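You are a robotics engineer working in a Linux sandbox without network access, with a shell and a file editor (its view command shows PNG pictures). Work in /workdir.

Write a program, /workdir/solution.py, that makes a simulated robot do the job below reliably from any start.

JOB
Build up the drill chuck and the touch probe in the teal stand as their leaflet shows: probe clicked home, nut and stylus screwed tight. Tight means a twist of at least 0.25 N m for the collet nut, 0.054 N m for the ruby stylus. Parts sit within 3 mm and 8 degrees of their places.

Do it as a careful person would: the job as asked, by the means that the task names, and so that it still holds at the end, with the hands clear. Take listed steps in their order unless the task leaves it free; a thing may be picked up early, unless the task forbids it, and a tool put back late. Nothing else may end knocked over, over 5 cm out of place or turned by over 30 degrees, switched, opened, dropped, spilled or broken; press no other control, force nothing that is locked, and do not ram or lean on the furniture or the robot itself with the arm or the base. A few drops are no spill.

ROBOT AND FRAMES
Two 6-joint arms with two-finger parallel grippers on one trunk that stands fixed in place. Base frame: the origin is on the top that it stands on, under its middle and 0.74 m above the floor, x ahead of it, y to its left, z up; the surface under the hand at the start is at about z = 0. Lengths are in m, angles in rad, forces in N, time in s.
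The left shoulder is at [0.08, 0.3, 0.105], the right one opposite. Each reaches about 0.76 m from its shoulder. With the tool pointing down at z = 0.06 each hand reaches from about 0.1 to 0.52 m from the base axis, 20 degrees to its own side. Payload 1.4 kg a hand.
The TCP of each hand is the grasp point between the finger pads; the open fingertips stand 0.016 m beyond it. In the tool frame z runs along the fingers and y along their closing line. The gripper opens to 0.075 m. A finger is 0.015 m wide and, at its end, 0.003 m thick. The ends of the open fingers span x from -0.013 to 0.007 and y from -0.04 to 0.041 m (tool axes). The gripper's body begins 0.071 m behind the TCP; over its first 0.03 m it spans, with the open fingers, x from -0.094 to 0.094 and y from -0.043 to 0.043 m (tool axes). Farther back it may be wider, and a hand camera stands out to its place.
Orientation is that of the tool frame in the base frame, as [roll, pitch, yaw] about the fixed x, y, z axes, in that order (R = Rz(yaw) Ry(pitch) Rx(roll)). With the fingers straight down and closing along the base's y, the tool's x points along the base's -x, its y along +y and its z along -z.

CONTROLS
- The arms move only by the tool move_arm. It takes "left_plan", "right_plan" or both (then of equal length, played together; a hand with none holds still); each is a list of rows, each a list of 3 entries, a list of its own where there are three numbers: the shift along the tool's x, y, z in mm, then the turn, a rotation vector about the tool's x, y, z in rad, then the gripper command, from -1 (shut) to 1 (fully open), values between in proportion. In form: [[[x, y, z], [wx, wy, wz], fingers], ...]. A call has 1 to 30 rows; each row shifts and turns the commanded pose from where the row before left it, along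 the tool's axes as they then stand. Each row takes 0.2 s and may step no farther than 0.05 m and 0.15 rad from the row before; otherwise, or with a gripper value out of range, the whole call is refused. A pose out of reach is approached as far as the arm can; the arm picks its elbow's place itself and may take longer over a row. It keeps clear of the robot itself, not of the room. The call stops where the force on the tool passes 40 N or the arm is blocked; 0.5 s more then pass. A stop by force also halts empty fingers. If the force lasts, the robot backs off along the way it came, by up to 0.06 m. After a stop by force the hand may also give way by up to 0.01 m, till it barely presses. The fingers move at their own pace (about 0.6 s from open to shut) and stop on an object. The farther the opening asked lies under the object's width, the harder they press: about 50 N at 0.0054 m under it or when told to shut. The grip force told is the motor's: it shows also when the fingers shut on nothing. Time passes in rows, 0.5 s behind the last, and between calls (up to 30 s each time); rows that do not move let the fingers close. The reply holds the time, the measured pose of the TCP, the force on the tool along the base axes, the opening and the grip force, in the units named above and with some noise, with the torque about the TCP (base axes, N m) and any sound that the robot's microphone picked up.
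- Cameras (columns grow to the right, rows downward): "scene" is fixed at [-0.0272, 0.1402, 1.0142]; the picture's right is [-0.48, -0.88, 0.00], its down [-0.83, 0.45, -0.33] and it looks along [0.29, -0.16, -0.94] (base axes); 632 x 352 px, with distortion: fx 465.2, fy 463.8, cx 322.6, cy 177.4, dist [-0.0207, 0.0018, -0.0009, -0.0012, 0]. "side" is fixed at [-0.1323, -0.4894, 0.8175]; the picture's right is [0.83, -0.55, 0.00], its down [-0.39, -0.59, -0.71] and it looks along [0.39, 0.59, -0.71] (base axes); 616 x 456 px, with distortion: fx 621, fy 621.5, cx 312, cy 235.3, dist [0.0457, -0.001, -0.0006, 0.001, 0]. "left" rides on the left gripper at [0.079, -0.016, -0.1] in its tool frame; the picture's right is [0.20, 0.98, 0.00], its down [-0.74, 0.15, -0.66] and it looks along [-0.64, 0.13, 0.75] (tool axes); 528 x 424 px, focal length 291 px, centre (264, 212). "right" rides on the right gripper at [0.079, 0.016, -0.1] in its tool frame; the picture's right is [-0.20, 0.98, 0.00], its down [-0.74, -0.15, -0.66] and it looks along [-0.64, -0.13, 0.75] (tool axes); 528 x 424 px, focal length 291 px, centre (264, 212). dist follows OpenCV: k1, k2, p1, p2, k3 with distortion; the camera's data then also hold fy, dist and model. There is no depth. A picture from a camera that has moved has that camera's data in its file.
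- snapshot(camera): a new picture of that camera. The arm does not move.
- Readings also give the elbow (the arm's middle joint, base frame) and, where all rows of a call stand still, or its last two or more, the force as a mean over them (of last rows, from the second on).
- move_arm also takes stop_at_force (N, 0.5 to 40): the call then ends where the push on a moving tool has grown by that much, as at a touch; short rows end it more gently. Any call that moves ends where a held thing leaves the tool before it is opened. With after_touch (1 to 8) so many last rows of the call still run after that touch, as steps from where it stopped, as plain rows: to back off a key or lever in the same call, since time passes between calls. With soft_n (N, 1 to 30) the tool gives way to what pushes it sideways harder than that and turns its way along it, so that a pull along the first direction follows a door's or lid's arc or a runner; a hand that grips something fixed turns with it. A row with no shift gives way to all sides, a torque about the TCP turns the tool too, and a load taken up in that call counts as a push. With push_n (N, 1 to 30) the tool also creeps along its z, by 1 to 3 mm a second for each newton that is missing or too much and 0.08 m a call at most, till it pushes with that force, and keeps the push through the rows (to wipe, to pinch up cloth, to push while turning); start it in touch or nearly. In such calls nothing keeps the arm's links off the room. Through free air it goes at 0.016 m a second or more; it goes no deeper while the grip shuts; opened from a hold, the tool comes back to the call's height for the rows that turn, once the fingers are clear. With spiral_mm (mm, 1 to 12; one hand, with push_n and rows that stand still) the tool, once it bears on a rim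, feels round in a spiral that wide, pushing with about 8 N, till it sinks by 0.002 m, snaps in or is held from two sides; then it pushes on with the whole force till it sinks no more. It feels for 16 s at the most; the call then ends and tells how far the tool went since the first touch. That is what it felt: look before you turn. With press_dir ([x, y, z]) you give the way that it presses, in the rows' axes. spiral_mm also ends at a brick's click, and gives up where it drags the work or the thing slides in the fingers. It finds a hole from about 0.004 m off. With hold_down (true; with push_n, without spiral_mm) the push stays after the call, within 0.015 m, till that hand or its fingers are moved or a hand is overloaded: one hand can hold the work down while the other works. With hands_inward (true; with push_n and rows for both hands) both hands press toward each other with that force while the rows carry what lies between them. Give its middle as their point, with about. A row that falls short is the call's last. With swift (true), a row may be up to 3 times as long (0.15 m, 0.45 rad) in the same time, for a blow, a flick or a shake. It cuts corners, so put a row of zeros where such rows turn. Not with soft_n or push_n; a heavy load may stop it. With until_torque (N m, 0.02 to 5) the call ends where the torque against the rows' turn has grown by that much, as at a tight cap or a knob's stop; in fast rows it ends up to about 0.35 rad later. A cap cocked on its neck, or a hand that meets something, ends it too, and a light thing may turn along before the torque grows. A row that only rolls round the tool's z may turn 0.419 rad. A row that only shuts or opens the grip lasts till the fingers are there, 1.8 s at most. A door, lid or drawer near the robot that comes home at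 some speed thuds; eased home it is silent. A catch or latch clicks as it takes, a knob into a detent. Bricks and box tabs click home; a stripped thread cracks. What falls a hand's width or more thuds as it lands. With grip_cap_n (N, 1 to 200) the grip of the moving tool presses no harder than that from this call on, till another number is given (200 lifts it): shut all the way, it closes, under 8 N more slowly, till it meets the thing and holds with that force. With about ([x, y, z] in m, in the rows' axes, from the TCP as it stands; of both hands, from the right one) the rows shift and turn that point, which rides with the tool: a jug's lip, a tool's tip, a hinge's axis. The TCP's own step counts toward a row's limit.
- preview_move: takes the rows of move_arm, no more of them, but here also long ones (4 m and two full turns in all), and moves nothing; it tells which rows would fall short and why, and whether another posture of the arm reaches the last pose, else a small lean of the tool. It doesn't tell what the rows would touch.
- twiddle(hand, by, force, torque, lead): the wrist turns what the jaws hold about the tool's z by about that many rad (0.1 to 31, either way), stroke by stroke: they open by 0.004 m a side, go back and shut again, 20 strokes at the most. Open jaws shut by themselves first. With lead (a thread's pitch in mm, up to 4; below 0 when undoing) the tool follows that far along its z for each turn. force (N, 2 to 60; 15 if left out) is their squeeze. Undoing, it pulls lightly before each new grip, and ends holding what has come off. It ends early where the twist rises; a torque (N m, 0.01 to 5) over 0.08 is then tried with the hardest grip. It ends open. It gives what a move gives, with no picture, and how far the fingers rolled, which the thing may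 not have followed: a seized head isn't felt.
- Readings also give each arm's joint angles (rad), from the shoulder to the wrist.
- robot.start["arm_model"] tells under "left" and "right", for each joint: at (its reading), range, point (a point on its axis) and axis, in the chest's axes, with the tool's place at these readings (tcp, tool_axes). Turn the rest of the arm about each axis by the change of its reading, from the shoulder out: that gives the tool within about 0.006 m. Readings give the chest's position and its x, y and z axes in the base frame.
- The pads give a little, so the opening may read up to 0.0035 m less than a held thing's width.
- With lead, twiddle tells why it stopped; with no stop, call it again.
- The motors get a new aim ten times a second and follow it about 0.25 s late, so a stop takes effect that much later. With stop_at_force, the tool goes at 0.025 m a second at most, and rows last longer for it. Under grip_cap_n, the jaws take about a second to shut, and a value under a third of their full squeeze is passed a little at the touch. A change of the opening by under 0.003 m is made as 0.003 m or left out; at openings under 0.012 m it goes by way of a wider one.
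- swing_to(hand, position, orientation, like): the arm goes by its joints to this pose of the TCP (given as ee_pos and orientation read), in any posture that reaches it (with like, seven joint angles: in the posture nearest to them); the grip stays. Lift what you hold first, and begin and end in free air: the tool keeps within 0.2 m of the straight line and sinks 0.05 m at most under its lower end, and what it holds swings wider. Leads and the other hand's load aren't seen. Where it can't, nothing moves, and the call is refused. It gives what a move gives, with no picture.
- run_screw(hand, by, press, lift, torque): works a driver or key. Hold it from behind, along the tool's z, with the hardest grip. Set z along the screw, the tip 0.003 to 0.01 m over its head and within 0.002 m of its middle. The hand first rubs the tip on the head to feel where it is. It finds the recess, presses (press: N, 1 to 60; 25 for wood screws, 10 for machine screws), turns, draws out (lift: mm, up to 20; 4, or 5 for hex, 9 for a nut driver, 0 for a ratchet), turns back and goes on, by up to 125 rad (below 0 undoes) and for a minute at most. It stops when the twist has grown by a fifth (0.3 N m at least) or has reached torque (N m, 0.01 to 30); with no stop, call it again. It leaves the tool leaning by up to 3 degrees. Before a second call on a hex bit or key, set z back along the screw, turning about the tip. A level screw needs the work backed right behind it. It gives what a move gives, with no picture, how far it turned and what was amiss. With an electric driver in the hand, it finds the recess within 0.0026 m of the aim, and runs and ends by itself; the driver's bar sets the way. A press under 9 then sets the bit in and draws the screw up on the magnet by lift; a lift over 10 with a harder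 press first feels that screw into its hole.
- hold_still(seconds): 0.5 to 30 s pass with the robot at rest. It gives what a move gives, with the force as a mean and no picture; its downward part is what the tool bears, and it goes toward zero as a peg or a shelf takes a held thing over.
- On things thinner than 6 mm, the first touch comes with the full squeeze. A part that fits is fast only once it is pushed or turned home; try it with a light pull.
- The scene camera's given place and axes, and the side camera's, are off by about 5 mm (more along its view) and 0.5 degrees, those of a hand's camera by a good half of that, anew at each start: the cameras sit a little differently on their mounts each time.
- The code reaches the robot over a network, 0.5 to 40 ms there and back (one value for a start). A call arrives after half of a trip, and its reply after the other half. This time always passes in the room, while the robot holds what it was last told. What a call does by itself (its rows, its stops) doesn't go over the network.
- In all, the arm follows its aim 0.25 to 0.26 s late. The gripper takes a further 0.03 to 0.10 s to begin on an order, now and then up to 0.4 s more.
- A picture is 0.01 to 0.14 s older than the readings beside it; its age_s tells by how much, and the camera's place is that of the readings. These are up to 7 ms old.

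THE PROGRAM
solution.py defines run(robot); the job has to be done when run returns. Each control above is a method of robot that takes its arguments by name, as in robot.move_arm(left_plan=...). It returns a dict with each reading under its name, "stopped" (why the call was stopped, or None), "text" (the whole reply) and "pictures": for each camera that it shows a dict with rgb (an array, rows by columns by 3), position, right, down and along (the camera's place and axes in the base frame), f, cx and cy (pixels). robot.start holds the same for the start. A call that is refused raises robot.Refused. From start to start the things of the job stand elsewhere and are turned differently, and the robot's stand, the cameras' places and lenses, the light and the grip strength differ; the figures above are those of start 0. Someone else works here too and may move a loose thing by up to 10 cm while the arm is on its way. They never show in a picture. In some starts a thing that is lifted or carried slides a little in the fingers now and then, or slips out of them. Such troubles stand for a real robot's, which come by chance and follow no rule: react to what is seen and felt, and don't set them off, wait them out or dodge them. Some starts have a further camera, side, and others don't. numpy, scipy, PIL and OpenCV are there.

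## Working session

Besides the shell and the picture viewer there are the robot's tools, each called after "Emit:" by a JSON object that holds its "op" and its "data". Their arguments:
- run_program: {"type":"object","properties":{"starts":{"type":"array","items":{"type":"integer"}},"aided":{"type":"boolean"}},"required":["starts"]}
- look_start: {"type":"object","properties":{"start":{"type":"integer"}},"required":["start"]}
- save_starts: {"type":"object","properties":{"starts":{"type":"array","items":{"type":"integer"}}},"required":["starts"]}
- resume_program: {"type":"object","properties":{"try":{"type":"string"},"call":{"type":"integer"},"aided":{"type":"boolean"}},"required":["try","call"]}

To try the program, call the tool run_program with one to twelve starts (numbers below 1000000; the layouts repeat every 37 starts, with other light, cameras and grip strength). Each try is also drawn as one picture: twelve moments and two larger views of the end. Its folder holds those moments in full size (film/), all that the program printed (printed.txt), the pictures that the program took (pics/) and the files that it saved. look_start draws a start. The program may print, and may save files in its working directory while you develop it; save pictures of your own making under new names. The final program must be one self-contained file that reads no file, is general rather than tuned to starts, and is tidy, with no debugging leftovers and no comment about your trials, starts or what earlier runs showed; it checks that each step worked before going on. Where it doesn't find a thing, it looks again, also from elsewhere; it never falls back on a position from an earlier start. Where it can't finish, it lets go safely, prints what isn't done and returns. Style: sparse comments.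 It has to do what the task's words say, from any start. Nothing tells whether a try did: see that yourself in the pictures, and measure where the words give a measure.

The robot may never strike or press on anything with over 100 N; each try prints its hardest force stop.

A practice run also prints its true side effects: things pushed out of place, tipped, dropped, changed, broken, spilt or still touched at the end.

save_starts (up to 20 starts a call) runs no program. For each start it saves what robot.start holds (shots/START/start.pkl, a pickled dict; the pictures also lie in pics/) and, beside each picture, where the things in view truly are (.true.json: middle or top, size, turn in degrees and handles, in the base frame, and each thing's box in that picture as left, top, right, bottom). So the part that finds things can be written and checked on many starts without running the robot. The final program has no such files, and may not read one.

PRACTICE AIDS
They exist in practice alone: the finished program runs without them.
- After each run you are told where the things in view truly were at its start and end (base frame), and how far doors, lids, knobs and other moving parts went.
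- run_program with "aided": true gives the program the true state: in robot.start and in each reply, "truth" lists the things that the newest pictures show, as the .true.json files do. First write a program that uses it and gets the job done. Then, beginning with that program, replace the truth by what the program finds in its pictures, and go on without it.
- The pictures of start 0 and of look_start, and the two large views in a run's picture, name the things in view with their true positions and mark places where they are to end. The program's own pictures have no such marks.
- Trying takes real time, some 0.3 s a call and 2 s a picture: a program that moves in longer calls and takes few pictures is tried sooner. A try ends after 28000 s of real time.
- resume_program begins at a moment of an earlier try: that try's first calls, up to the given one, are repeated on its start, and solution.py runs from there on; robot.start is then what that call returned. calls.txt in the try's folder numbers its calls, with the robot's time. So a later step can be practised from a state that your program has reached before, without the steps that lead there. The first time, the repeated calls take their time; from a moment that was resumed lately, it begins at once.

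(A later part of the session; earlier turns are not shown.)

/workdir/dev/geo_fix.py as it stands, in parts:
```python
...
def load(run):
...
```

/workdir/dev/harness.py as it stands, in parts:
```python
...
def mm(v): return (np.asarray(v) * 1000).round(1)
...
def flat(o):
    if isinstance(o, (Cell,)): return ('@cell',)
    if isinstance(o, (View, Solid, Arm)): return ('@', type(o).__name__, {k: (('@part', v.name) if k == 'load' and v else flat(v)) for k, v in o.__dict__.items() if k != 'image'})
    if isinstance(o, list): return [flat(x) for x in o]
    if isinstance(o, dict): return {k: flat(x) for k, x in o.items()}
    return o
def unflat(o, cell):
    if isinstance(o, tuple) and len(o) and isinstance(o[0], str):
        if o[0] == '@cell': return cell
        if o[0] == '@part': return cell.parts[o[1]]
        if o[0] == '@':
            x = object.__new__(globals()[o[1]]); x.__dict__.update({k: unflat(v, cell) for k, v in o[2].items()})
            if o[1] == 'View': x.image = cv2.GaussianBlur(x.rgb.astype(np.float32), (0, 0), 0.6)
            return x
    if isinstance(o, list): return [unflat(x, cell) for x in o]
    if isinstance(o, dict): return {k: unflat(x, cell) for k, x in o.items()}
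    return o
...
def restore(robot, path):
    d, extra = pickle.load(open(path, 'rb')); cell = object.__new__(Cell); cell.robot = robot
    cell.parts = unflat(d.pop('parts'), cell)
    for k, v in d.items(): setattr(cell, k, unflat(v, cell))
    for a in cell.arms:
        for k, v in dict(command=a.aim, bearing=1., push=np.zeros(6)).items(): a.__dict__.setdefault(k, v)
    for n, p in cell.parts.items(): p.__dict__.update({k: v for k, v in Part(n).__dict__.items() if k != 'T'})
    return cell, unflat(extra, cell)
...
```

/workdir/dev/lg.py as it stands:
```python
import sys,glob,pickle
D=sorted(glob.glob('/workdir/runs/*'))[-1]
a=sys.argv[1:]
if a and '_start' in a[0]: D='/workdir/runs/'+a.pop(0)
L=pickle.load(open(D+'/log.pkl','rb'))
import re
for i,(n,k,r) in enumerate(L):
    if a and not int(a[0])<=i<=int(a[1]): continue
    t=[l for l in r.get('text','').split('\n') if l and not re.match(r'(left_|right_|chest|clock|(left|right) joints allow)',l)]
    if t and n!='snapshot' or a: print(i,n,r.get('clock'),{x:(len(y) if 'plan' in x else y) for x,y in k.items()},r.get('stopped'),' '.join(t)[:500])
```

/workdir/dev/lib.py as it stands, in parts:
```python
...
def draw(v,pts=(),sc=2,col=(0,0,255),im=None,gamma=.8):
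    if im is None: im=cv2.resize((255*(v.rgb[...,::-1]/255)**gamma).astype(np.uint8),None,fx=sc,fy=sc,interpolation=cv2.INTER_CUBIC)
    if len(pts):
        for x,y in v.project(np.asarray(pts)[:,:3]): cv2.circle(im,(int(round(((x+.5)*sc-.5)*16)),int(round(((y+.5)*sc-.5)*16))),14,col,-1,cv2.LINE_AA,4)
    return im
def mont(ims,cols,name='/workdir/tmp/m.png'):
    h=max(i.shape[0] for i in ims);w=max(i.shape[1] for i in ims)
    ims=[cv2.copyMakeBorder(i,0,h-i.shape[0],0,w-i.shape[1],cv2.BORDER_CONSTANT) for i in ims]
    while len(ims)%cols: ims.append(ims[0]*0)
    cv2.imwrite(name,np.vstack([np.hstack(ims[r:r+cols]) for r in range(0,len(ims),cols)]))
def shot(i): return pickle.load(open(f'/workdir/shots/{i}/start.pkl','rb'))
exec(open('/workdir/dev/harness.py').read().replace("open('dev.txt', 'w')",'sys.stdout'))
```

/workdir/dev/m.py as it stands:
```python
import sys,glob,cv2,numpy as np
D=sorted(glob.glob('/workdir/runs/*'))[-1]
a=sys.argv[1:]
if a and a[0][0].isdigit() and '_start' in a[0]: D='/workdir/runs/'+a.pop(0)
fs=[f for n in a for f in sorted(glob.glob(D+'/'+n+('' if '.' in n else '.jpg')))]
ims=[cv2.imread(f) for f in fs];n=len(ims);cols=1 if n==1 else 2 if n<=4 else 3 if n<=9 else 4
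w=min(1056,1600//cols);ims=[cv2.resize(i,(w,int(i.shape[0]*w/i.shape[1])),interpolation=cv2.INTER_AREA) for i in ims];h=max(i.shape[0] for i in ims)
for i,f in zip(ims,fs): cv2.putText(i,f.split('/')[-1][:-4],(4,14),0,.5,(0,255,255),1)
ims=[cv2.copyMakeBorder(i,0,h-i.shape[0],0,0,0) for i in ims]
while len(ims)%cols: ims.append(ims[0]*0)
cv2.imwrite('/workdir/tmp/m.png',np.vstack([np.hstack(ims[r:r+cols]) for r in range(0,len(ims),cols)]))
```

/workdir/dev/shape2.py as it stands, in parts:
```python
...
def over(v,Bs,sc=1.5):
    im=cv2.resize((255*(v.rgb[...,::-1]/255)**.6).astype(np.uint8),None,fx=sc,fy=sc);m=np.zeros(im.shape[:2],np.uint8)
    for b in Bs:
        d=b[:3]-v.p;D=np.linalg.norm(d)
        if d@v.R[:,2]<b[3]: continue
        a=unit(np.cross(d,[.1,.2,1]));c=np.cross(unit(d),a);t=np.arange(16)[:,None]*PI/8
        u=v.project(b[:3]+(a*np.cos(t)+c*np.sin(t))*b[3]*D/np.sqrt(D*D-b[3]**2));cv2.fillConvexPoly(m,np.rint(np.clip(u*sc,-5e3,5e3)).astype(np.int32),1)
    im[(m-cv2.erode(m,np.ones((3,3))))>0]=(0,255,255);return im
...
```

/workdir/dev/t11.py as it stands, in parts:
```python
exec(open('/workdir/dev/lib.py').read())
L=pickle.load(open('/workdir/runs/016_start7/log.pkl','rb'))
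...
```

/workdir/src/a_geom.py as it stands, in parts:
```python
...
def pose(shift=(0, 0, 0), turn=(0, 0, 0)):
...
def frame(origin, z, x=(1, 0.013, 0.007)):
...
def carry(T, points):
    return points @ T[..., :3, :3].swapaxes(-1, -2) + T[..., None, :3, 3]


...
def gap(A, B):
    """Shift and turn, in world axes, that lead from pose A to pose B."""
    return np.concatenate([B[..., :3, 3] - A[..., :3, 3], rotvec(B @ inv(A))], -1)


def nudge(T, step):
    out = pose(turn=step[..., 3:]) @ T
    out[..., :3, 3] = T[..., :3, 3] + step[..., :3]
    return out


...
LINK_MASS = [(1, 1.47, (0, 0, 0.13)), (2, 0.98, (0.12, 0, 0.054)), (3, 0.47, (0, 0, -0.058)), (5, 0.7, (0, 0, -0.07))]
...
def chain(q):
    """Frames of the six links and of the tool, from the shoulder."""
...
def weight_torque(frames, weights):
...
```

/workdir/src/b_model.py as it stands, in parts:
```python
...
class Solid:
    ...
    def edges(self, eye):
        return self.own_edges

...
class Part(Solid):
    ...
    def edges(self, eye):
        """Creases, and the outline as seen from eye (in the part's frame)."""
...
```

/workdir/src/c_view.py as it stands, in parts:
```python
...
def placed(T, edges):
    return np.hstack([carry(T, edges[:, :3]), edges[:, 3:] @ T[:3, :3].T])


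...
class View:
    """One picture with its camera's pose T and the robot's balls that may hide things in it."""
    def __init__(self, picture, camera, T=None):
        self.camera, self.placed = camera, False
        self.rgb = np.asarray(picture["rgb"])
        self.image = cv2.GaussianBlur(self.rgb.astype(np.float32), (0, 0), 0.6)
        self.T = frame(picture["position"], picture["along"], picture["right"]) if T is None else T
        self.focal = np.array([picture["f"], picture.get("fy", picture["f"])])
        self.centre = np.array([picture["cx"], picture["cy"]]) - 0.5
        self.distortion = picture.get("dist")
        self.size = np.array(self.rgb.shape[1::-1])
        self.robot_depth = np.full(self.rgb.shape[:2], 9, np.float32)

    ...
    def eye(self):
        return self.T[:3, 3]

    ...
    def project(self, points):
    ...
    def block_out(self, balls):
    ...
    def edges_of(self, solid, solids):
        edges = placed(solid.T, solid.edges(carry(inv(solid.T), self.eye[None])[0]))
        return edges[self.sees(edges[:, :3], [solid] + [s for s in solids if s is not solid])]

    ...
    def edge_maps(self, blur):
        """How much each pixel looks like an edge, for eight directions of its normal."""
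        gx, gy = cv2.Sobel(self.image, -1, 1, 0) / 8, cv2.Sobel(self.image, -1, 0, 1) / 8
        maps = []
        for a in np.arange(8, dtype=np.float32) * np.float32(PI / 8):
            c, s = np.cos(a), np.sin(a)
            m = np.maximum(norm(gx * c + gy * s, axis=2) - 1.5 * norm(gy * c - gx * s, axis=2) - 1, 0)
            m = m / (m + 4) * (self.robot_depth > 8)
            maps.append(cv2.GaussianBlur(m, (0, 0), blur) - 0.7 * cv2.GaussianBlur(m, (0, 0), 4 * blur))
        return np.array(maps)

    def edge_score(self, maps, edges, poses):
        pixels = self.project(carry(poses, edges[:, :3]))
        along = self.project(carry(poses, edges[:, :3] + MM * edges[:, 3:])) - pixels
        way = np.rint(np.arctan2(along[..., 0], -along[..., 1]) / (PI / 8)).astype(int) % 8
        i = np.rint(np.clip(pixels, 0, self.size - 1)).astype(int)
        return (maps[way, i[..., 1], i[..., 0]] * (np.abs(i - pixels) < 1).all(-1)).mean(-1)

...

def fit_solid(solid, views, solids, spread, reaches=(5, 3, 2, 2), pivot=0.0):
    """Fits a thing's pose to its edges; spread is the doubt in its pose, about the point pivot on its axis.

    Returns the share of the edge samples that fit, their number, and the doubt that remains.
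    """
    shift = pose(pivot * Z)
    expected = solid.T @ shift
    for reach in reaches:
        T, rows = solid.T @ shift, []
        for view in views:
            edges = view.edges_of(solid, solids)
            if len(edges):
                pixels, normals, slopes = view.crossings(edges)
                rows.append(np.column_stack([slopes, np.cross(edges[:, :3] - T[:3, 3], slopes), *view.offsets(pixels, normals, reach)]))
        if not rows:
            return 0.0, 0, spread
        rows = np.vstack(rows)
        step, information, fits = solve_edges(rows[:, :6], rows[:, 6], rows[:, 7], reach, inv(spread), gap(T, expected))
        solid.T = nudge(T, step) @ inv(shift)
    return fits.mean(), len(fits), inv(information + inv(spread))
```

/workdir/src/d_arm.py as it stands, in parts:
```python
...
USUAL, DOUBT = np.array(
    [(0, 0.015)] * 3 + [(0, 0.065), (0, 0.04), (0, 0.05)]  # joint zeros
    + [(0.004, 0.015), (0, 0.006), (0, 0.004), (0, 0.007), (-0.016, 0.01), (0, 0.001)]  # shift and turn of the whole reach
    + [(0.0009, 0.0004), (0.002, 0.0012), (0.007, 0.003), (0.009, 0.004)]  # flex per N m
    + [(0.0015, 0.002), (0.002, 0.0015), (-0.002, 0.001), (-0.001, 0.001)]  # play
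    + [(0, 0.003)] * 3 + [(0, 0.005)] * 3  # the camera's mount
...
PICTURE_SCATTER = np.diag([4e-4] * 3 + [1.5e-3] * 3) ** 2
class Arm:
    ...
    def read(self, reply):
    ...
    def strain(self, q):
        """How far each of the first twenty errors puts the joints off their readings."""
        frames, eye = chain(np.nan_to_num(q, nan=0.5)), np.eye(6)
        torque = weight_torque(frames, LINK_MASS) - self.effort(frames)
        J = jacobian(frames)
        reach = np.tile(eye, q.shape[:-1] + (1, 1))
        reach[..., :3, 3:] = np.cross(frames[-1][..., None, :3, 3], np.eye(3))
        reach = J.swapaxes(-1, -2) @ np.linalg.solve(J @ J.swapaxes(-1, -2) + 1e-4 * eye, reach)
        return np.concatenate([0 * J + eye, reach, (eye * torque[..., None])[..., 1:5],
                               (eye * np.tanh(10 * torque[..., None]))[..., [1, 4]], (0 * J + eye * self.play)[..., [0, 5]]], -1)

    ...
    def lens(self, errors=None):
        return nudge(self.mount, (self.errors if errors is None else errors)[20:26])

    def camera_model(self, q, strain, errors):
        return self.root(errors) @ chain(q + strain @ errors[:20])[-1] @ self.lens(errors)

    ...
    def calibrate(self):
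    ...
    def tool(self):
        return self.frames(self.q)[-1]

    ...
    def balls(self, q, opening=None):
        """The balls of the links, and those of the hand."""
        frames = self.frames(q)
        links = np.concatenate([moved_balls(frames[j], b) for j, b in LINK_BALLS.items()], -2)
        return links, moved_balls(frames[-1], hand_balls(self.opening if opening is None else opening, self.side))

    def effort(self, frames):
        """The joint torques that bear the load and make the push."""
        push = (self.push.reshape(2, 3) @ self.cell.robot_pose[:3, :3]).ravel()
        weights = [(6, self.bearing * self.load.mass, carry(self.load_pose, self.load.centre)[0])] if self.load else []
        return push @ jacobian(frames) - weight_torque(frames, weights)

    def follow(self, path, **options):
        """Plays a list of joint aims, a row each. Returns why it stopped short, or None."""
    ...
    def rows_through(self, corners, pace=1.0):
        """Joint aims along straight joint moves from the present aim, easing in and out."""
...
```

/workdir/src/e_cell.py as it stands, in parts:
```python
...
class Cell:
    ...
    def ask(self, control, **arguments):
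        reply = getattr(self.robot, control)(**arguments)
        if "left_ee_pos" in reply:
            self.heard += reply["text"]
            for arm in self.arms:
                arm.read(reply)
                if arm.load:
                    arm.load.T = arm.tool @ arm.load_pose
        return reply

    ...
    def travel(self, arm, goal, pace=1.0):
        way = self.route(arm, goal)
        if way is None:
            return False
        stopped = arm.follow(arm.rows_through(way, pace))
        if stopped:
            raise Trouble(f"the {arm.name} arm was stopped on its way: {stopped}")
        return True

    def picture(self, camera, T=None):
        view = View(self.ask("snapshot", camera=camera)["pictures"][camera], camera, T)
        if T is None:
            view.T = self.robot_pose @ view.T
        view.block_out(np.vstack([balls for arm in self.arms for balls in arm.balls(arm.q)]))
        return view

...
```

```bash
cd /workdir; D=$(ls -d runs/* | tail -1); cat $D/dev.txt; python dev/lg.py; python dev/m.py a b c d
```

```text
8.018266201019287 [ -71.8 -154.2  145. ] [  0.65 208.  ] [  1.1  -1.1   3.3  27.1 -21.8   2.1]
    chuck true [  0.   42.5 165. ] 4 -42.0 mine-true (array([1.4, 3. , 0.4]), 4)
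4.138547420501709 [-161.1  -70.8  184.9] [  0.5 381. ] [  0.5  -4.    0.8  16.5 -26.    1.8]
    chuck true [  0.   42.5 165. ] 4 -42.0 mine-true (array([ 0.8, -0. , -2.2]), 4)
inhand [22.9 -2.3 28.3] [-0.7958 -0.0346 -0.6045]
0.09 tcp [ -4.2  55.2 207.1] miss [-0.2  0.2 -0.8  8.3  4.4 -4.5] lag [ 3.8 10.   2.9 17.8 -6.6 -7.8] [-1.   2.  -7.2] F [-1.5  1.1 -7.2] open 30.0
0.05 tcp [ -4.4  54.2 166.8] miss [ 0.   1.2 -0.5 -0.2  3.2  2.2] lag [ 0.4  2.8  3.1 16.5 -0.6 -0.1] [-1.7  2.5 -5. ] F [ 0.3 -1.  -4.1] open 30.0
0.02 tcp [ -4.1  56.3 136.6] miss [-0.3 -0.9 -0.4  3.4  0.6 -2.5] lag [-8.  10.5  3.1 13.3  6.6  0.3] [-2.4  1.1 -6.5] F [-0.1 -0.9 -3.7] open 30.0
True [  0.6  -3.4   3.1 -12.7  -8.1  -6. ]
    chuck true [ 0.  47.5 95. ] 2 -41.0 mine-true (array([ 1.2, -3.6,  0.5]), 1)
down tcp [ -4.7  52.8 127.6] lag [-3.7 14.2  4.6  8.3  7.3  0.2] [-0.9  1.5 -7.3] F [ 1.  -0.9 -2.6] open 30.0
push tcp [ -5.4  52.2 126.8] lag [ 3.5  0.8 -8.8 -0.7  1.5 -3.5] [ 2.1 -0.5  3.7] F [ 0.4 -0.4 -2.7] open 30.0
-1.00 z 91.8 tcp [ -5.1  52.3 126.8] lag [  2.2   3.1 -12.4   4.4   0.8  -2.5] [ 1.7 -0.7  3.7] F [ 1.9 -5.1  1.7] open 30.0
    [ 0.01 -0.15  0.18]
-1.12 z 91.4 tcp [ -4.4  53.  126.4] lag [  1.8   4.9 -16.    8.    0.6  -4.6] [ 1.8 -0.7  4. ] F [-1.8 -1.5 -0.5] open 30.0
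    [-0.13 -0.12  0.08]
-1.24 z 91.9 tcp [ -3.2  53.5 126.8] lag [ -1.2   4.5 -15.5   9.3   4.7  -1.2] [ 1.5 -0.7  3.6] F [ 0.9 -3.1 -0.8] open 30.0
    [-0.16 -0.12  0.06]
-1.37 z 91.7 tcp [ -2.   53.7 126.7] lag [ -2.2  -0.9 -10.8   5.1   6.8   3.4] [ 1.2 -0.6  3.6] F [-1.8 -0.7 -1. ] open 30.0
    [-0.05 -0.16  0.08]
-1.48 z 91.4 tcp [ -1.5  53.9 126.4] lag [  3.5   4.2 -15.2   9.6  -4.9  -4. ] [ 1.5 -0.6  3.7] F [-2.7 -2.  -4.2] open 30.0
    [-0.27 -0.18  0.13]
-1.60 z 91.2 tcp [ -0.4  54.1 126.2] lag [  2.2   2.7 -15.    9.5  -2.9   0.1] [ 1.4 -0.6  3.9] F [-1.2 -3.  -0.8] open 30.0
    [-0.09 -0.13  0.06]
-1.72 z 91.0 tcp [  0.5  53.8 126.1] lag [  3.5   2.4 -15.3  10.9  -3.6   2.1] [ 1.4 -0.3  4. ] F [-3.1 -1.1  0.9] open 30.0
    [-0.05 -0.15  0.05]
relax tcp [  0.9  54.2 125.7] lag [ 4.1  2.9 -2.   6.  -2.4 -5.5] [ 0.4  0.9 -0.5] F [2.4 0.3 2.1] open 30.0
    chuck true [ 0.  47.5 81. ] 2 -90.0 mine-true (array([-2.5, -2.1,  0. ]), 1)
open tcp [  0.8  55.1 125.4] lag [ 3.4  3.2 -2.1  5.2 -1.9 -4.7] [ 0.4  0.7 -0.5] F [ 1.4 -0.4 -0.1] open 42.9
    chuck true [ 0.  46.5 71. ] 0 -91.0 mine-true (array([-2.5, -1.1, 10. ]), 1)
state seated clock 198.5
0 start 155.3 {} None taken
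```

View /workdir/tmp/m.png

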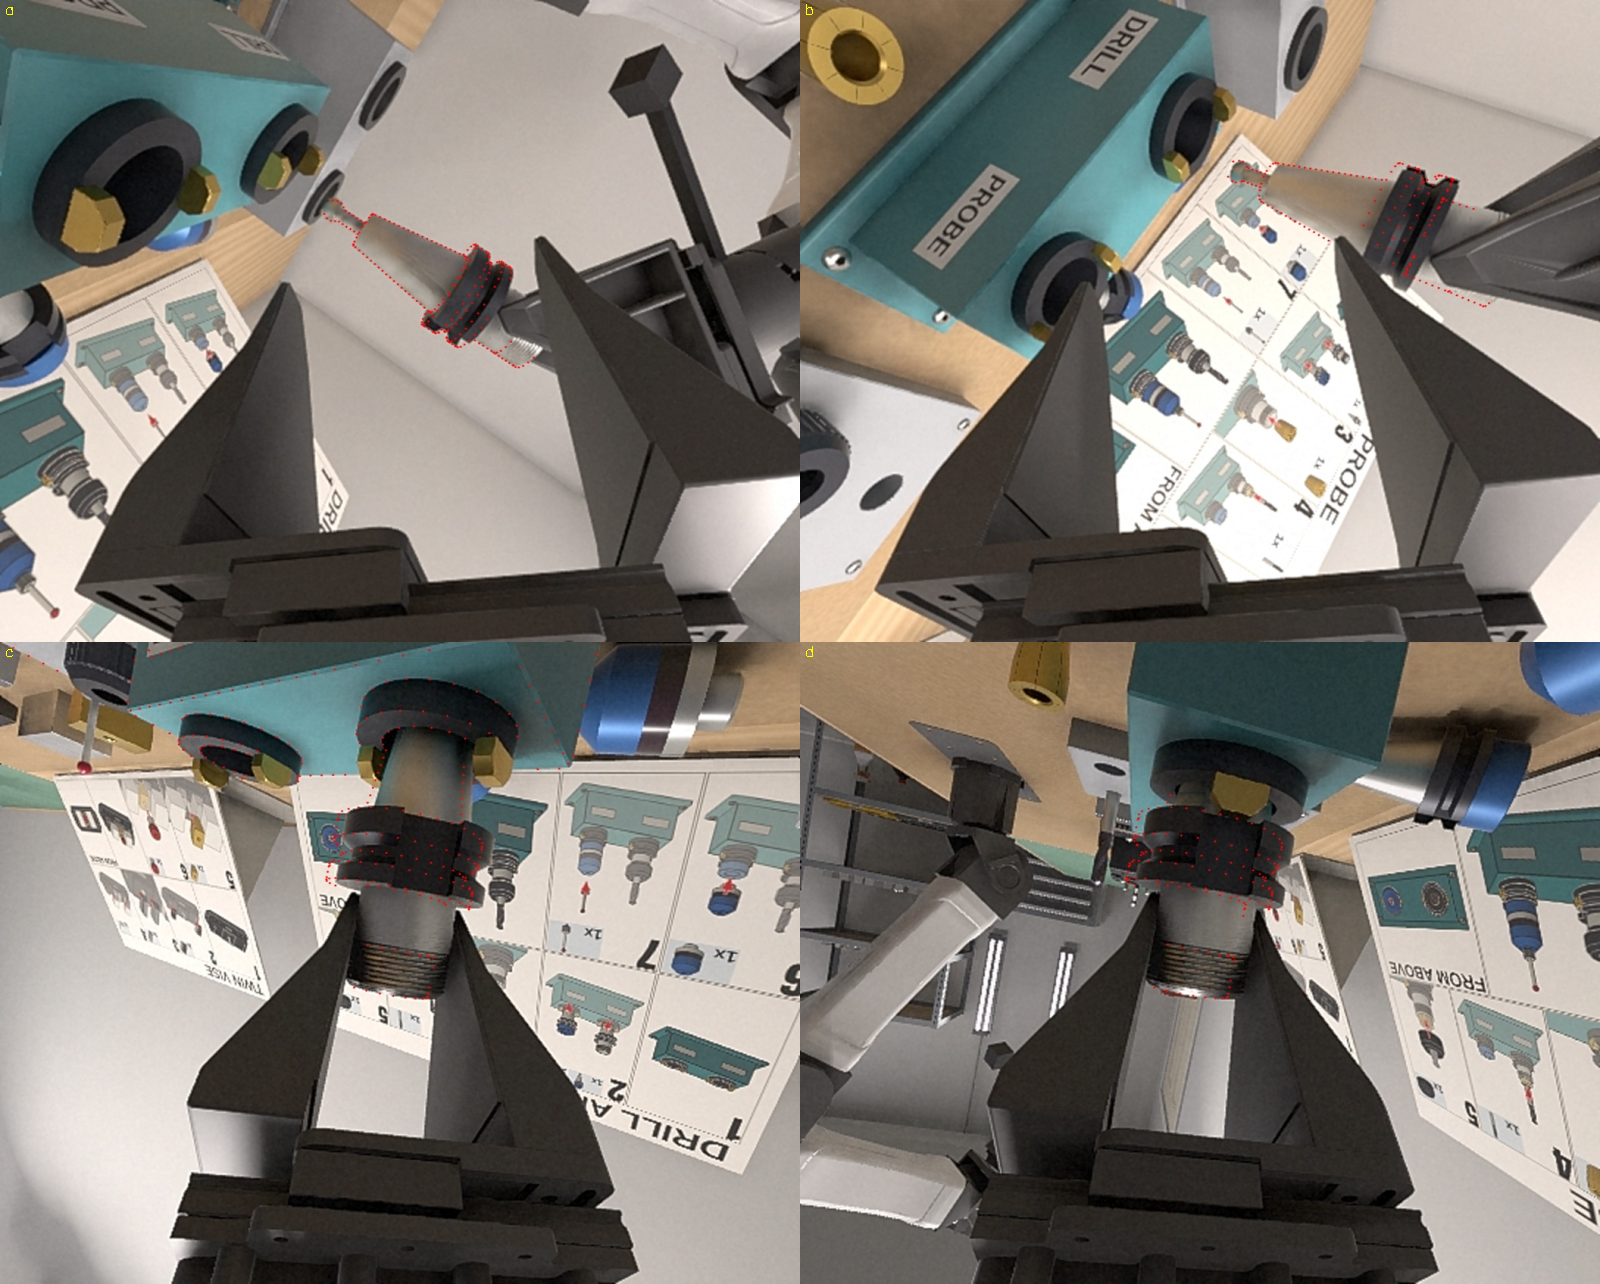

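```bash
cd /workdir; cat > dev/t12.py <<'E'
exec(open('/workdir/dev/lib.py').read())
L=pickle.load(open('/workdir/runs/018_start7/log.pkl','rb'))
cell,ex=restore(None,'/workdir/runs/018_start7/seated.pkl')
for arm in cell.arms:
    q,strain,seen,info=map(np.array,zip(*arm.sights))
    T=arm.camera_model(q,strain,arm.errors);print(arm.name,arm.errors[12:20]*1000)
    for a,b,c in zip(q,gap(T,seen),info): print(a.round(2),mm(b),mm(np.sqrt(np.diag(inv(c+1e-3*np.eye(6))))))
pics=[(k['camera'],r) for n,k,r in L if n=='snapshot'];print([p[0] for p in pics])
ims=[]
for (cam,r),s in zip([p for p in pics if p[0]=='right'],cell.arms[1].sights[-2:]):
    v=View(r['pictures'][cam],cam,s[2]);ims.append(draw(v,v.edges_of(cell.stands,[]),3)[:750,:1000])
mont(ims,2)
E
python dev/t12.py
```

```text
left [ 0.5152  0.7327  4.5567  7.9232 -0.0312  1.993  -1.6004 -0.2181]
[-0.47 -0.07  0.07 -0.25 -0.61  0.43] [ 0.4  0.2  0.5  0.3 -1.   0.2] [0.4 0.2 0.2 0.7 1.4 0.5]
[-1.41  0.11  0.   -0.14  0.35 -0.9 ] [ 0.2 -0.6  0.9  0.8  0.7  1. ] [0.4 0.3 0.3 1.2 1.5 0.6]
[-0.81 -0.19  0.3  -0.62 -0.5  -1.92] [-0.3 -0.3 -0.5 -0.2 -0.1  1.4] [0.3 0.2 0.3 1.  1.7 0.9]
[ 0.25 -0.28  0.19 -0.19 -0.3  -0.99] [-0.2  0.5  0.1 -0.2 -2.1 -0.2] [0.3 0.2 0.3 0.8 1.4 0.6]
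[-0.94 -0.65  0.45 -0.37  0.28 -0.78] [ 0.2  0.2 -0.   1.3 -0.3  2.7] [0.3 0.2 0.3 0.8 1.4 0.6]
[-1.28 -0.51  0.36 -0.26  0.2  -1.73] [ 0.2  0.3 -0.1  0.7  0.5  0.5] [0.4 0.2 0.3 0.9 1.7 0.5]
[-1.29 -0.45  0.59 -0.37  0.5  -1.93] [-0.1 -0.  -0.5  0.2  1.5 -3.5] [0.4 0.3 0.2 1.  1.8 0.5]
[-2.11 -0.21  0.71 -0.3   0.34 -0.64] [ 0.5 -0.1 -0.4 -2.6  0.8  1.7] [1.5 1.1 0.9 4.2 5.8 2.5]
[-0.95 -0.6   0.84 -1.23  0.16  0.2 ] [ 0.  -0.5 -0.6 -1.6 -3.2 -3.5] [0.4 0.3 0.5 1.1 3.2 2.2]
[-0.54 -0.36  0.72 -1.05 -0.8  -0.72] [ 0.   0.  -0.1  0.6 -0.3 -1.1] [0.2 0.3 0.2 0.8 2.1 1.2]
[-0.41 -0.4   0.64 -0.8  -0.87 -0.88] [-0.1  0.1 -0.   0.1 -0.2 -0.5] [0.2 0.4 0.3 1.  2.2 1.3]
right [ 0.8497  1.5879  5.9185  9.4511  1.5512  2.0489 -2.2691 -1.2131]
[ 0.88  0.12 -0.1  -0.3   0.51 -0.42] [-0.2 -0.1 -0.3 -0.2 -1.3  0.1] [0.4 0.3 0.3 1.1 1.6 0.7]
[ 0.96 -0.4   0.27 -0.35  0.21  1.4 ] [ 0.1 -0.  -0.1 -0.3  0.9 -0.2] [0.4 0.2 0.5 1.2 1.8 0.6]
[ 1.34 -0.73  0.83 -1.01 -0.29  1.49] [-0.   0.3  0.2  0.  -0.  -0.4] [0.4 0.2 0.4 1.  1.7 0.6]
[ 1.37 -0.24  0.26 -0.21 -0.11  1.04] [-0.2 -0.3 -0.1  0.2  0.4 -0.2] [0.4 0.2 0.3 0.9 1.4 0.5]
[ 0.59 -0.48  0.61 -0.93  0.77 -1.28] [ 0.1 -0.   0.   1.3  1.2  0.7] [0.6 0.5 0.4 1.6 1.8 0.8]
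[ 1.38  0.04 -0.18 -0.25 -0.31 -1.84] [ 0.2  0.1  0.2  0.1 -0.1 -0.2] [0.6 0.5 0.5 1.  2.2 0.9]
[ 0.52  0.5  -0.4  -0.15  0.72 -1.16] [ 0.1  0.   0.1 -0.9 -0.1  0.3] [0.4 0.3 0.1 0.9 1.7 0.6]
[ 0.53 -0.22  0.77 -1.47  1.08 -0.22] [ 0.3  0.1 -0.2  0.7  0.3  0.3] [0.2 0.2 0.3 0.7 1.6 0.9]
[ 0.92 -0.59  0.95 -1.39  0.08 -1.16] [-0.2 -0.1 -0.1 -0.6 -0.7  0.4] [0.2 0.2 0.3 0.5 1.3 0.8]
['left', 'right', 'right', 'left', 'left', 'left']
```

View /workdir/tmp/m.png

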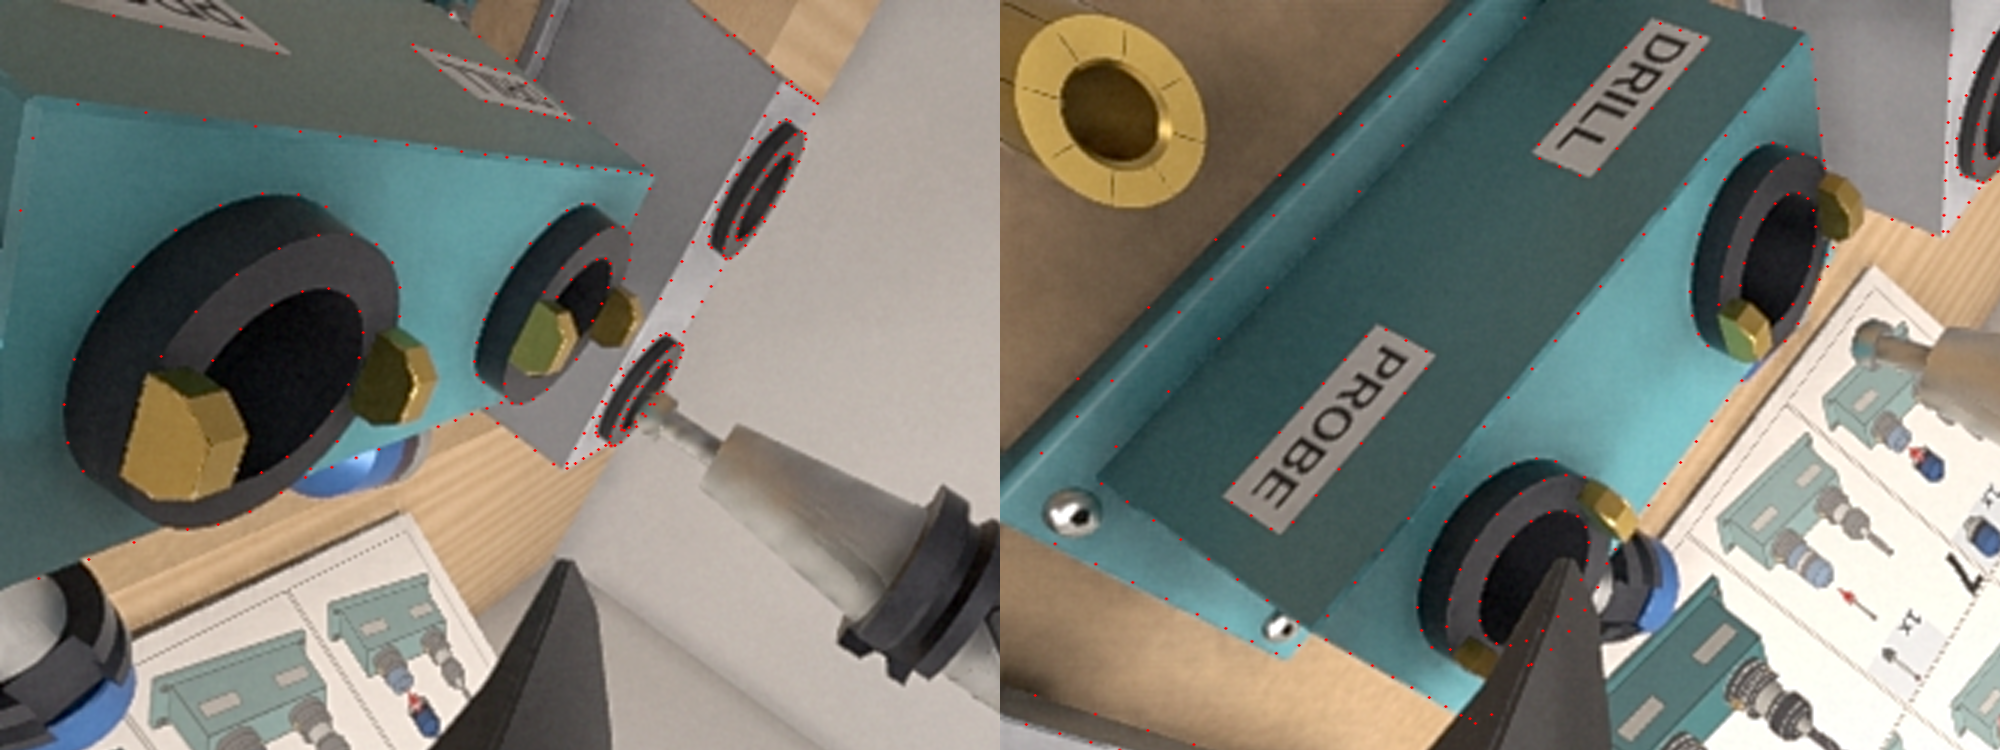

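```bash
cd /workdir; cat > dev/t13.py <<'E'
exec(open('/workdir/dev/lib.py').read())
L=pickle.load(open('/workdir/runs/018_start7/log.pkl','rb'))
c2,_=restore(None,'/workdir/runs/018_start7/seated.pkl')
cell,ex=restore(None,'/workdir/runs/017_start7/over.pkl');p=cell.parts['chuck']
V=[];S=c2.arms[1].sights[-2:]
for n,k,r in L:
    if 'left_ee_pos' in r:
        for a in cell.arms: a.read(r)
    if n=='snapshot' and k['camera']=='right':
        a=cell.arms[1];v=View(r['pictures']['right'],'right',a.tool@a.lens());v.block_out(np.vstack([b for a in cell.arms for b in a.balls(a.q)]));v.T=S[len(V)][2];V.append(v);print(mm(cell.arms[0].tool[:3,3]))
T0=p.T;sp=np.diag([.004]*3+[.05]*3)**2;R=[]
for W in ([V[0]],[V[1]],V):
  for i in range(6):
    p.T=nudge(T0,cell.random.multivariate_normal(np.zeros(6),sp*.5))
    s,n,d=fit_solid(p,W,[cell.stands],sp,(8,5,3,2,2),p.middle);print(len(W),round(s,2),n,mm(carry(p.T,np.array([[0,0,p.middle]]))[0]),mm(p.T[:2,2]));R.append((len(W),s,p.T))
p.T=max(R,key=lambda x:x[:2])[2]
ims=[]
for v in V:
    x,y=(v.project(p.T[:3,3])*4).astype(int);ims.append(draw(v,v.edges_of(p,[]),4)[max(y-400,0):y+300,x-550:x+350])
mont(ims,2)
E
python dev/t13.py
```

```text
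[ -6.5  51.5 207.3]
[ -6.5  51.5 207.2]
1 0.56 205 [  3.4  49.7 164.5] [-29.3  80.8]
1 0.28 212 [ -6.4  44.8 161.5] [-36.5  54.5]
1 0.59 212 [  1.7  45.9 164. ] [-75.9  -5.3]
1 0.79 206 [  0.8  43.8 165.5] [-51.6  61.2]
1 0.8 209 [  0.8  43.7 165.6] [-53.   53.6]
1 0.66 211 [  1.4  45.4 165.4] [-69.1   8.5]
1 0.45 177 [ -3.3  41.6 158.1] [-61.5  61.7]
1 0.28 173 [ -1.7  50.2 165.5] [  0.2 110.5]
1 0.58 174 [ 10.2  49.4 158.4] [-55.9  54.3]
1 0.48 179 [  2.2  44.8 158.2] [-58.6  60.1]
1 0.7 162 [ -0.2  42.4 165.9] [-59.1  37.9]
1 0.44 151 [ -2.6  41.5 169.2] [-37.4  65.9]
2 0.76 363 [  0.7  43.4 165.5] [-50.8  58.5]
2 0.77 368 [  0.6  43.1 165.7] [-55.9  42.6]
2 0.74 363 [  0.7  43.3 165.5] [-50.4  59. ]
2 0.73 361 [  0.7  43.4 165.6] [-51.6  56.3]
2 0.45 394 [  1.9  44.3 161. ] [-65.3  49.1]
2 0.74 361 [  0.7  43.3 165.6] [-52.2  54.3]
```

View /workdir/tmp/m.png

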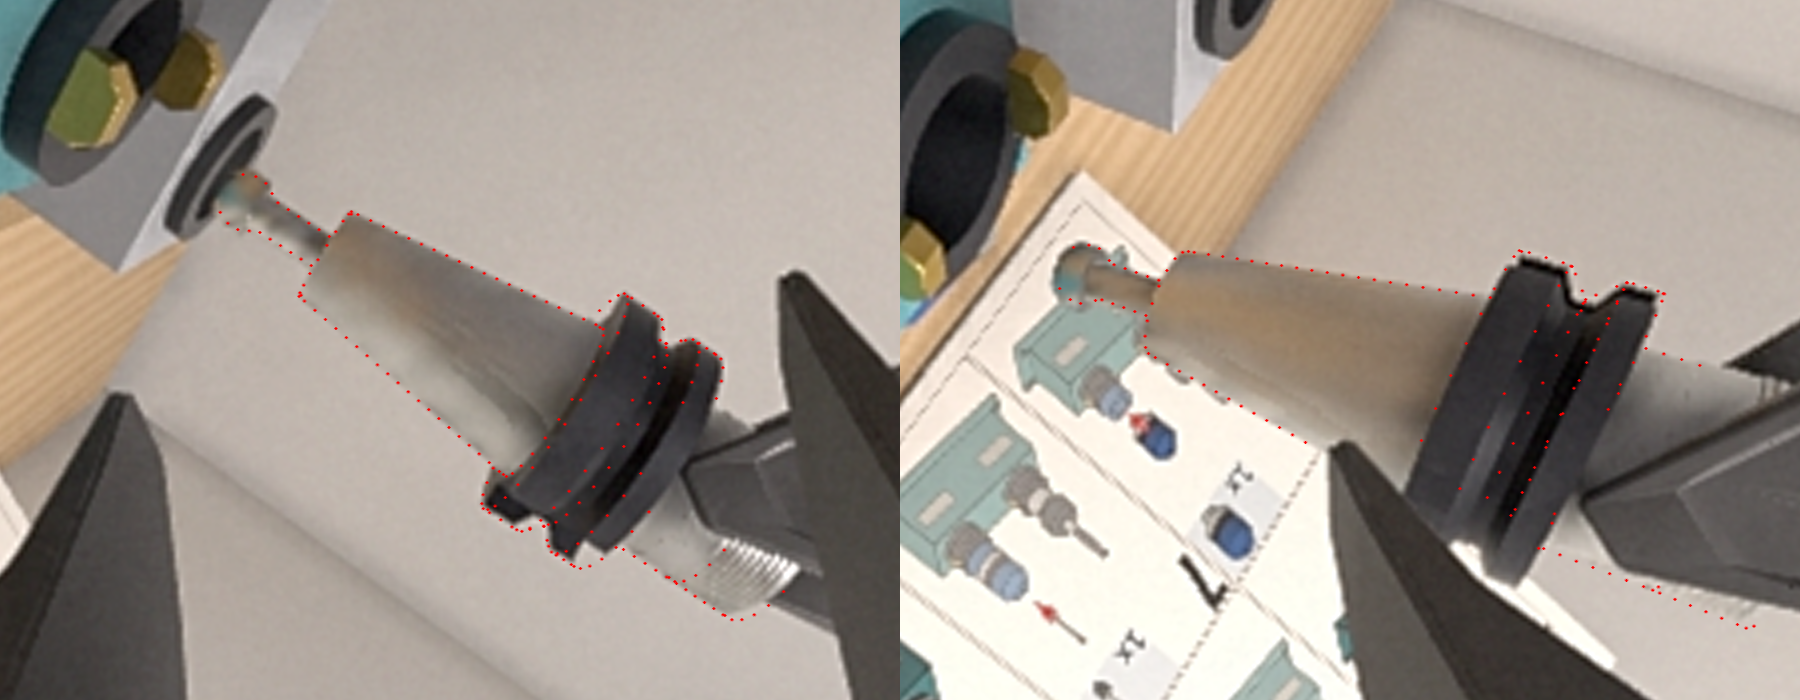

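```bash
cd /workdir; cat > dev/t14.py <<'E'
exec(open('/workdir/dev/lib.py').read())
cell,ex=restore(None,'/workdir/runs/018_start7/seated.pkl');arm=cell.arms[0];S=list(arm.sights)
for f in (-.5,0,.25,.5,.75,1,1.5):
    arm.sights=[]
    for q,strain,T,info in S:
        tau=weight_torque(chain(q),LINK_MASS);s=strain.copy();link=(np.eye(6)*tau[:,None])[:,1:5]
        s[:,12:16]=link+f*(s[:,12:16]-link)
        arm.sights.append((q,s,T,info))
    arm.calibrate();arm.calibrate()
    q,strain,seen,info=map(np.array,zip(*arm.sights));m=gap(arm.camera_model(q,strain,arm.errors),seen);w=info@inv(np.eye(6)+PICTURE_SCATTER@info)
    print(f,np.einsum('ni,nij,nj->n',m,w,m).round(1),(((arm.errors-USUAL)/DOUBT)**2).sum().round(1),mm(arm.errors[12:20]))
E
python dev/t14.py
```

```text
-0.5 [ 4.   7.2  2.3  1.2  4.9  2.7  4.1  6.7 29.6  1.7  0.4] 14.3 [ 0.3  1.   8.7  5.9  0.8  1.8 -1.6 -0.3]
0 [2.8 5.7 1.7 0.9 4.9 1.9 4.8 2.6 6.  1.1 0.3] 11.6 [ 0.5  2.7  8.3  9.   0.4  2.1 -1.6 -0.1]
0.25 [2.6 5.1 1.9 1.1 4.7 1.5 5.6 2.  4.8 0.4 0.3] 11.1 [ 0.5  2.2  6.8  9.7  0.2  2.  -1.6 -0.1]
0.5 [2.7 4.8 2.1 1.5 4.4 1.3 6.3 2.  4.9 0.4 0.3] 11.6 [ 0.5  1.6  5.8  9.5  0.   1.9 -1.6 -0.1]
0.75 [2.8 4.6 2.3 2.  4.3 1.2 6.7 2.2 5.1 0.4 0.3] 12.5 [ 0.5  1.1  5.1  8.8 -0.   1.9 -1.6 -0.2]
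1 [3.  4.4 2.4 2.3 4.1 1.2 7.1 2.4 5.1 0.5 0.3] 13.6 [ 0.5  0.7  4.6  7.9 -0.   2.  -1.6 -0.2]
1.5 [3.3 4.5 2.5 2.8 4.  1.2 7.5 2.7 5.2 0.7 0.3] 15.6 [ 0.5  0.4  3.7  6.2 -0.1  2.2 -1.6 -0.3]
```

```bash
cd /workdir; python - <<'E'
s=open('src/c_view.py').read()
s=s.replace("def fit_solid(solid, views, solids, spread, reaches=(5, 3, 2, 2), pivot=0.0):","def fit_solid(solid, views, solids, spread, reaches=(5, 3, 2, 2), pivot=0.0, expected=None):")
s=s.replace("    expected = solid.T @ shift\n","    expected = (solid.T if expected is None else expected) @ shift\n")
open('src/c_view.py','w').write(s)
s=open('src/d_arm.py').read()
s=s.replace("LINK_MASS) - self.effort(frames)","LINK_MASS) - 0.4 * self.effort(frames)")
s+='''
    def relax(self):
        """Takes off whatever the arm presses or bears."""
        self.push, self.bearing = np.zeros(6), 0.0
        self.follow([self.q])

    def resync(self):
        """In free air, a lag beyond the joints' friction means that the command isn't where it is thought to be."""
        lag = self.aim - self.q
        excess = lag - lag.clip(-0.01, 0.01)
        self.aim, self.command = self.aim - excess, self.command - excess
'''
open('src/d_arm.py','w').write(s)
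s=open('src/e_cell.py').read()
s=s.replace("        stopped = arm.follow(arm.rows_through(way, pace))","        arm.resync()\n        stopped = arm.follow(arm.rows_through(way, pace))")
open('src/e_cell.py','w').write(s)
s=open('src/g_find.py').read()
s+='''

def spread_in(T, shifts, turns):
    """Doubt in a pose, from its sizes along and about the axes of the frame T."""
    R = np.kron(np.eye(2), T[:3, :3])
    return R @ np.diag(np.r_[np.broadcast_to(shifts, 3), np.broadcast_to(turns, 3)] ** 2) @ R.T


def refit(cell, part, views, spread, pivot=None):
    """Finds a part anew near where it is thought to be. Returns the share of its outline that fits."""
    solids, expected = cell.solids(part) + cell.furniture, part.T
    shift = pose((part.middle if pivot is None else pivot) * Z)
    shown = [(view, placed(inv(expected), view.edges_of(part, solids))) for view in views]
    shown = [(view, edges[::len(edges) // 80 + 1]) for view, edges in shown if len(edges) > 5]
    if not shown:
        return 0.0
    steps = cell.random.multivariate_normal(np.zeros(6), 2 * spread, 1500)
    for blur, size in ((2.5, 0.4), (1.2, 0.2), (1.2, 0.1), (1.2, 0)):
        poses = nudge(expected @ shift, steps) @ inv(shift)
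        score = np.mean([view.edge_score(view.edge_maps(blur), edges, poses) for view, edges in shown], 0)
        best = steps[np.argsort(0.0006 * (steps @ inv(spread) * steps).sum(1) - score)[:25]]
        steps = np.vstack([best, np.tile(best, (30, 1)) + size * cell.random.multivariate_normal(np.zeros(6), spread, 750)])
    results = []
    for step in [np.zeros(6), *best[:9:3]]:
        part.T = nudge(expected @ shift, step) @ inv(shift)
        share, count, _ = fit_solid(part, views, solids, spread, (4, 3, 2, 2), shift[2, 3], expected)
        results.append((share * count / (count + 5), part.T))
    share, T = max(results, key=lambda result: result[0])
    part.T = frame(T[:3, 3], T[:3, 2], expected[:3, 0])
    return share
'''
open('src/g_find.py','w').write(s)
s=open('src/c_view.py').read()
s=s.replace("""        gx, gy = cv2.Sobel(self.image, -1, 1, 0) / 8""","""        if blur in self.maps:
            return self.maps[blur]
        gx, gy = cv2.Sobel(self.image, -1, 1, 0) / 8""").replace("        return np.array(maps)\n","        self.maps = {blur: np.array(maps)}\n        return self.maps[blur]\n")
s=s.replace("self.camera, self.placed = camera, False","self.camera, self.placed, self.maps = camera, False, {}")
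open('src/c_view.py','w').write(s)
s=open('dev/harness.py').read()
s=s.replace("if k != 'image'}","if k not in ('image', 'maps')}").replace("if o[1] == 'View': x.image","if o[1] == 'View': x.maps = {}; x.image")
open('dev/harness.py','w').write(s)
s=open('dev/t13.py').read()
s=s[:s.index('T0=p.T')]+'''T0=p.T;sp=np.diag([.004]*3+[.05]*3)**2
for W in ([V[0]],[V[1]],V):
  for i in range(6):
    p.T=nudge(T0,cell.random.multivariate_normal(np.zeros(6),sp*.5));t=time.time()
    s=refit(cell,p,W,sp);print(len(W),round(s,2),mm(carry(p.T,np.array([[0,0,p.middle]]))[0]),mm(p.T[:2,2]),round(time.time()-t,1))
'''
open('dev/t13.py','w').write(s)
E
python dev/t13.py
```

```text
[ -5.8  50.7 209.6]
[ -5.8  50.7 209.5]
1 0.8 [  0.9  43.8 165.5] [-51.   59.7] 0.3
1 0.77 [  0.8  43.9 165.6] [-54.2  56.7] 0.2
1 0.79 [  0.8  43.7 165.5] [-50.6  60.6] 0.3
1 0.8 [  0.8  43.6 165.5] [-53.   55.4] 0.3
1 0.78 [  0.8  43.8 165.6] [-52.4  56. ] 0.3
1 0.78 [  0.8  43.7 165.6] [-54.   51.9] 0.2
1 0.68 [ -0.5  42.2 165.9] [-59.2  37.9] 0.2
1 0.76 [  2.6  44.5 164.9] [-21.1  70. ] 0.2
1 0.73 [  2.5  44.4 164.8] [-19.4  71. ] 0.2
1 0.71 [ -0.2  42.4 165.9] [-58.2  39.2] 0.2
1 0.72 [ -0.1  42.7 165.9] [-59.7  41.1] 0.2
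1 0.73 [  2.3  44.2 164.8] [-19.6  71.6] 0.3
2 0.74 [  0.7  43.3 165.6] [-53.6  52.3] 0.5
2 0.75 [  0.7  43.3 165.5] [-51.8  55.3] 0.5
2 0.75 [  0.7  43.3 165.5] [-51.2  55.5] 0.5
2 0.78 [  0.7  43.3 165.6] [-53.6  48.2] 0.5
2 0.76 [  0.7  43.3 165.6] [-52.   53.4] 0.5
2 0.78 [  0.6  43.1 165.7] [-56.   41.6] 0.5
```

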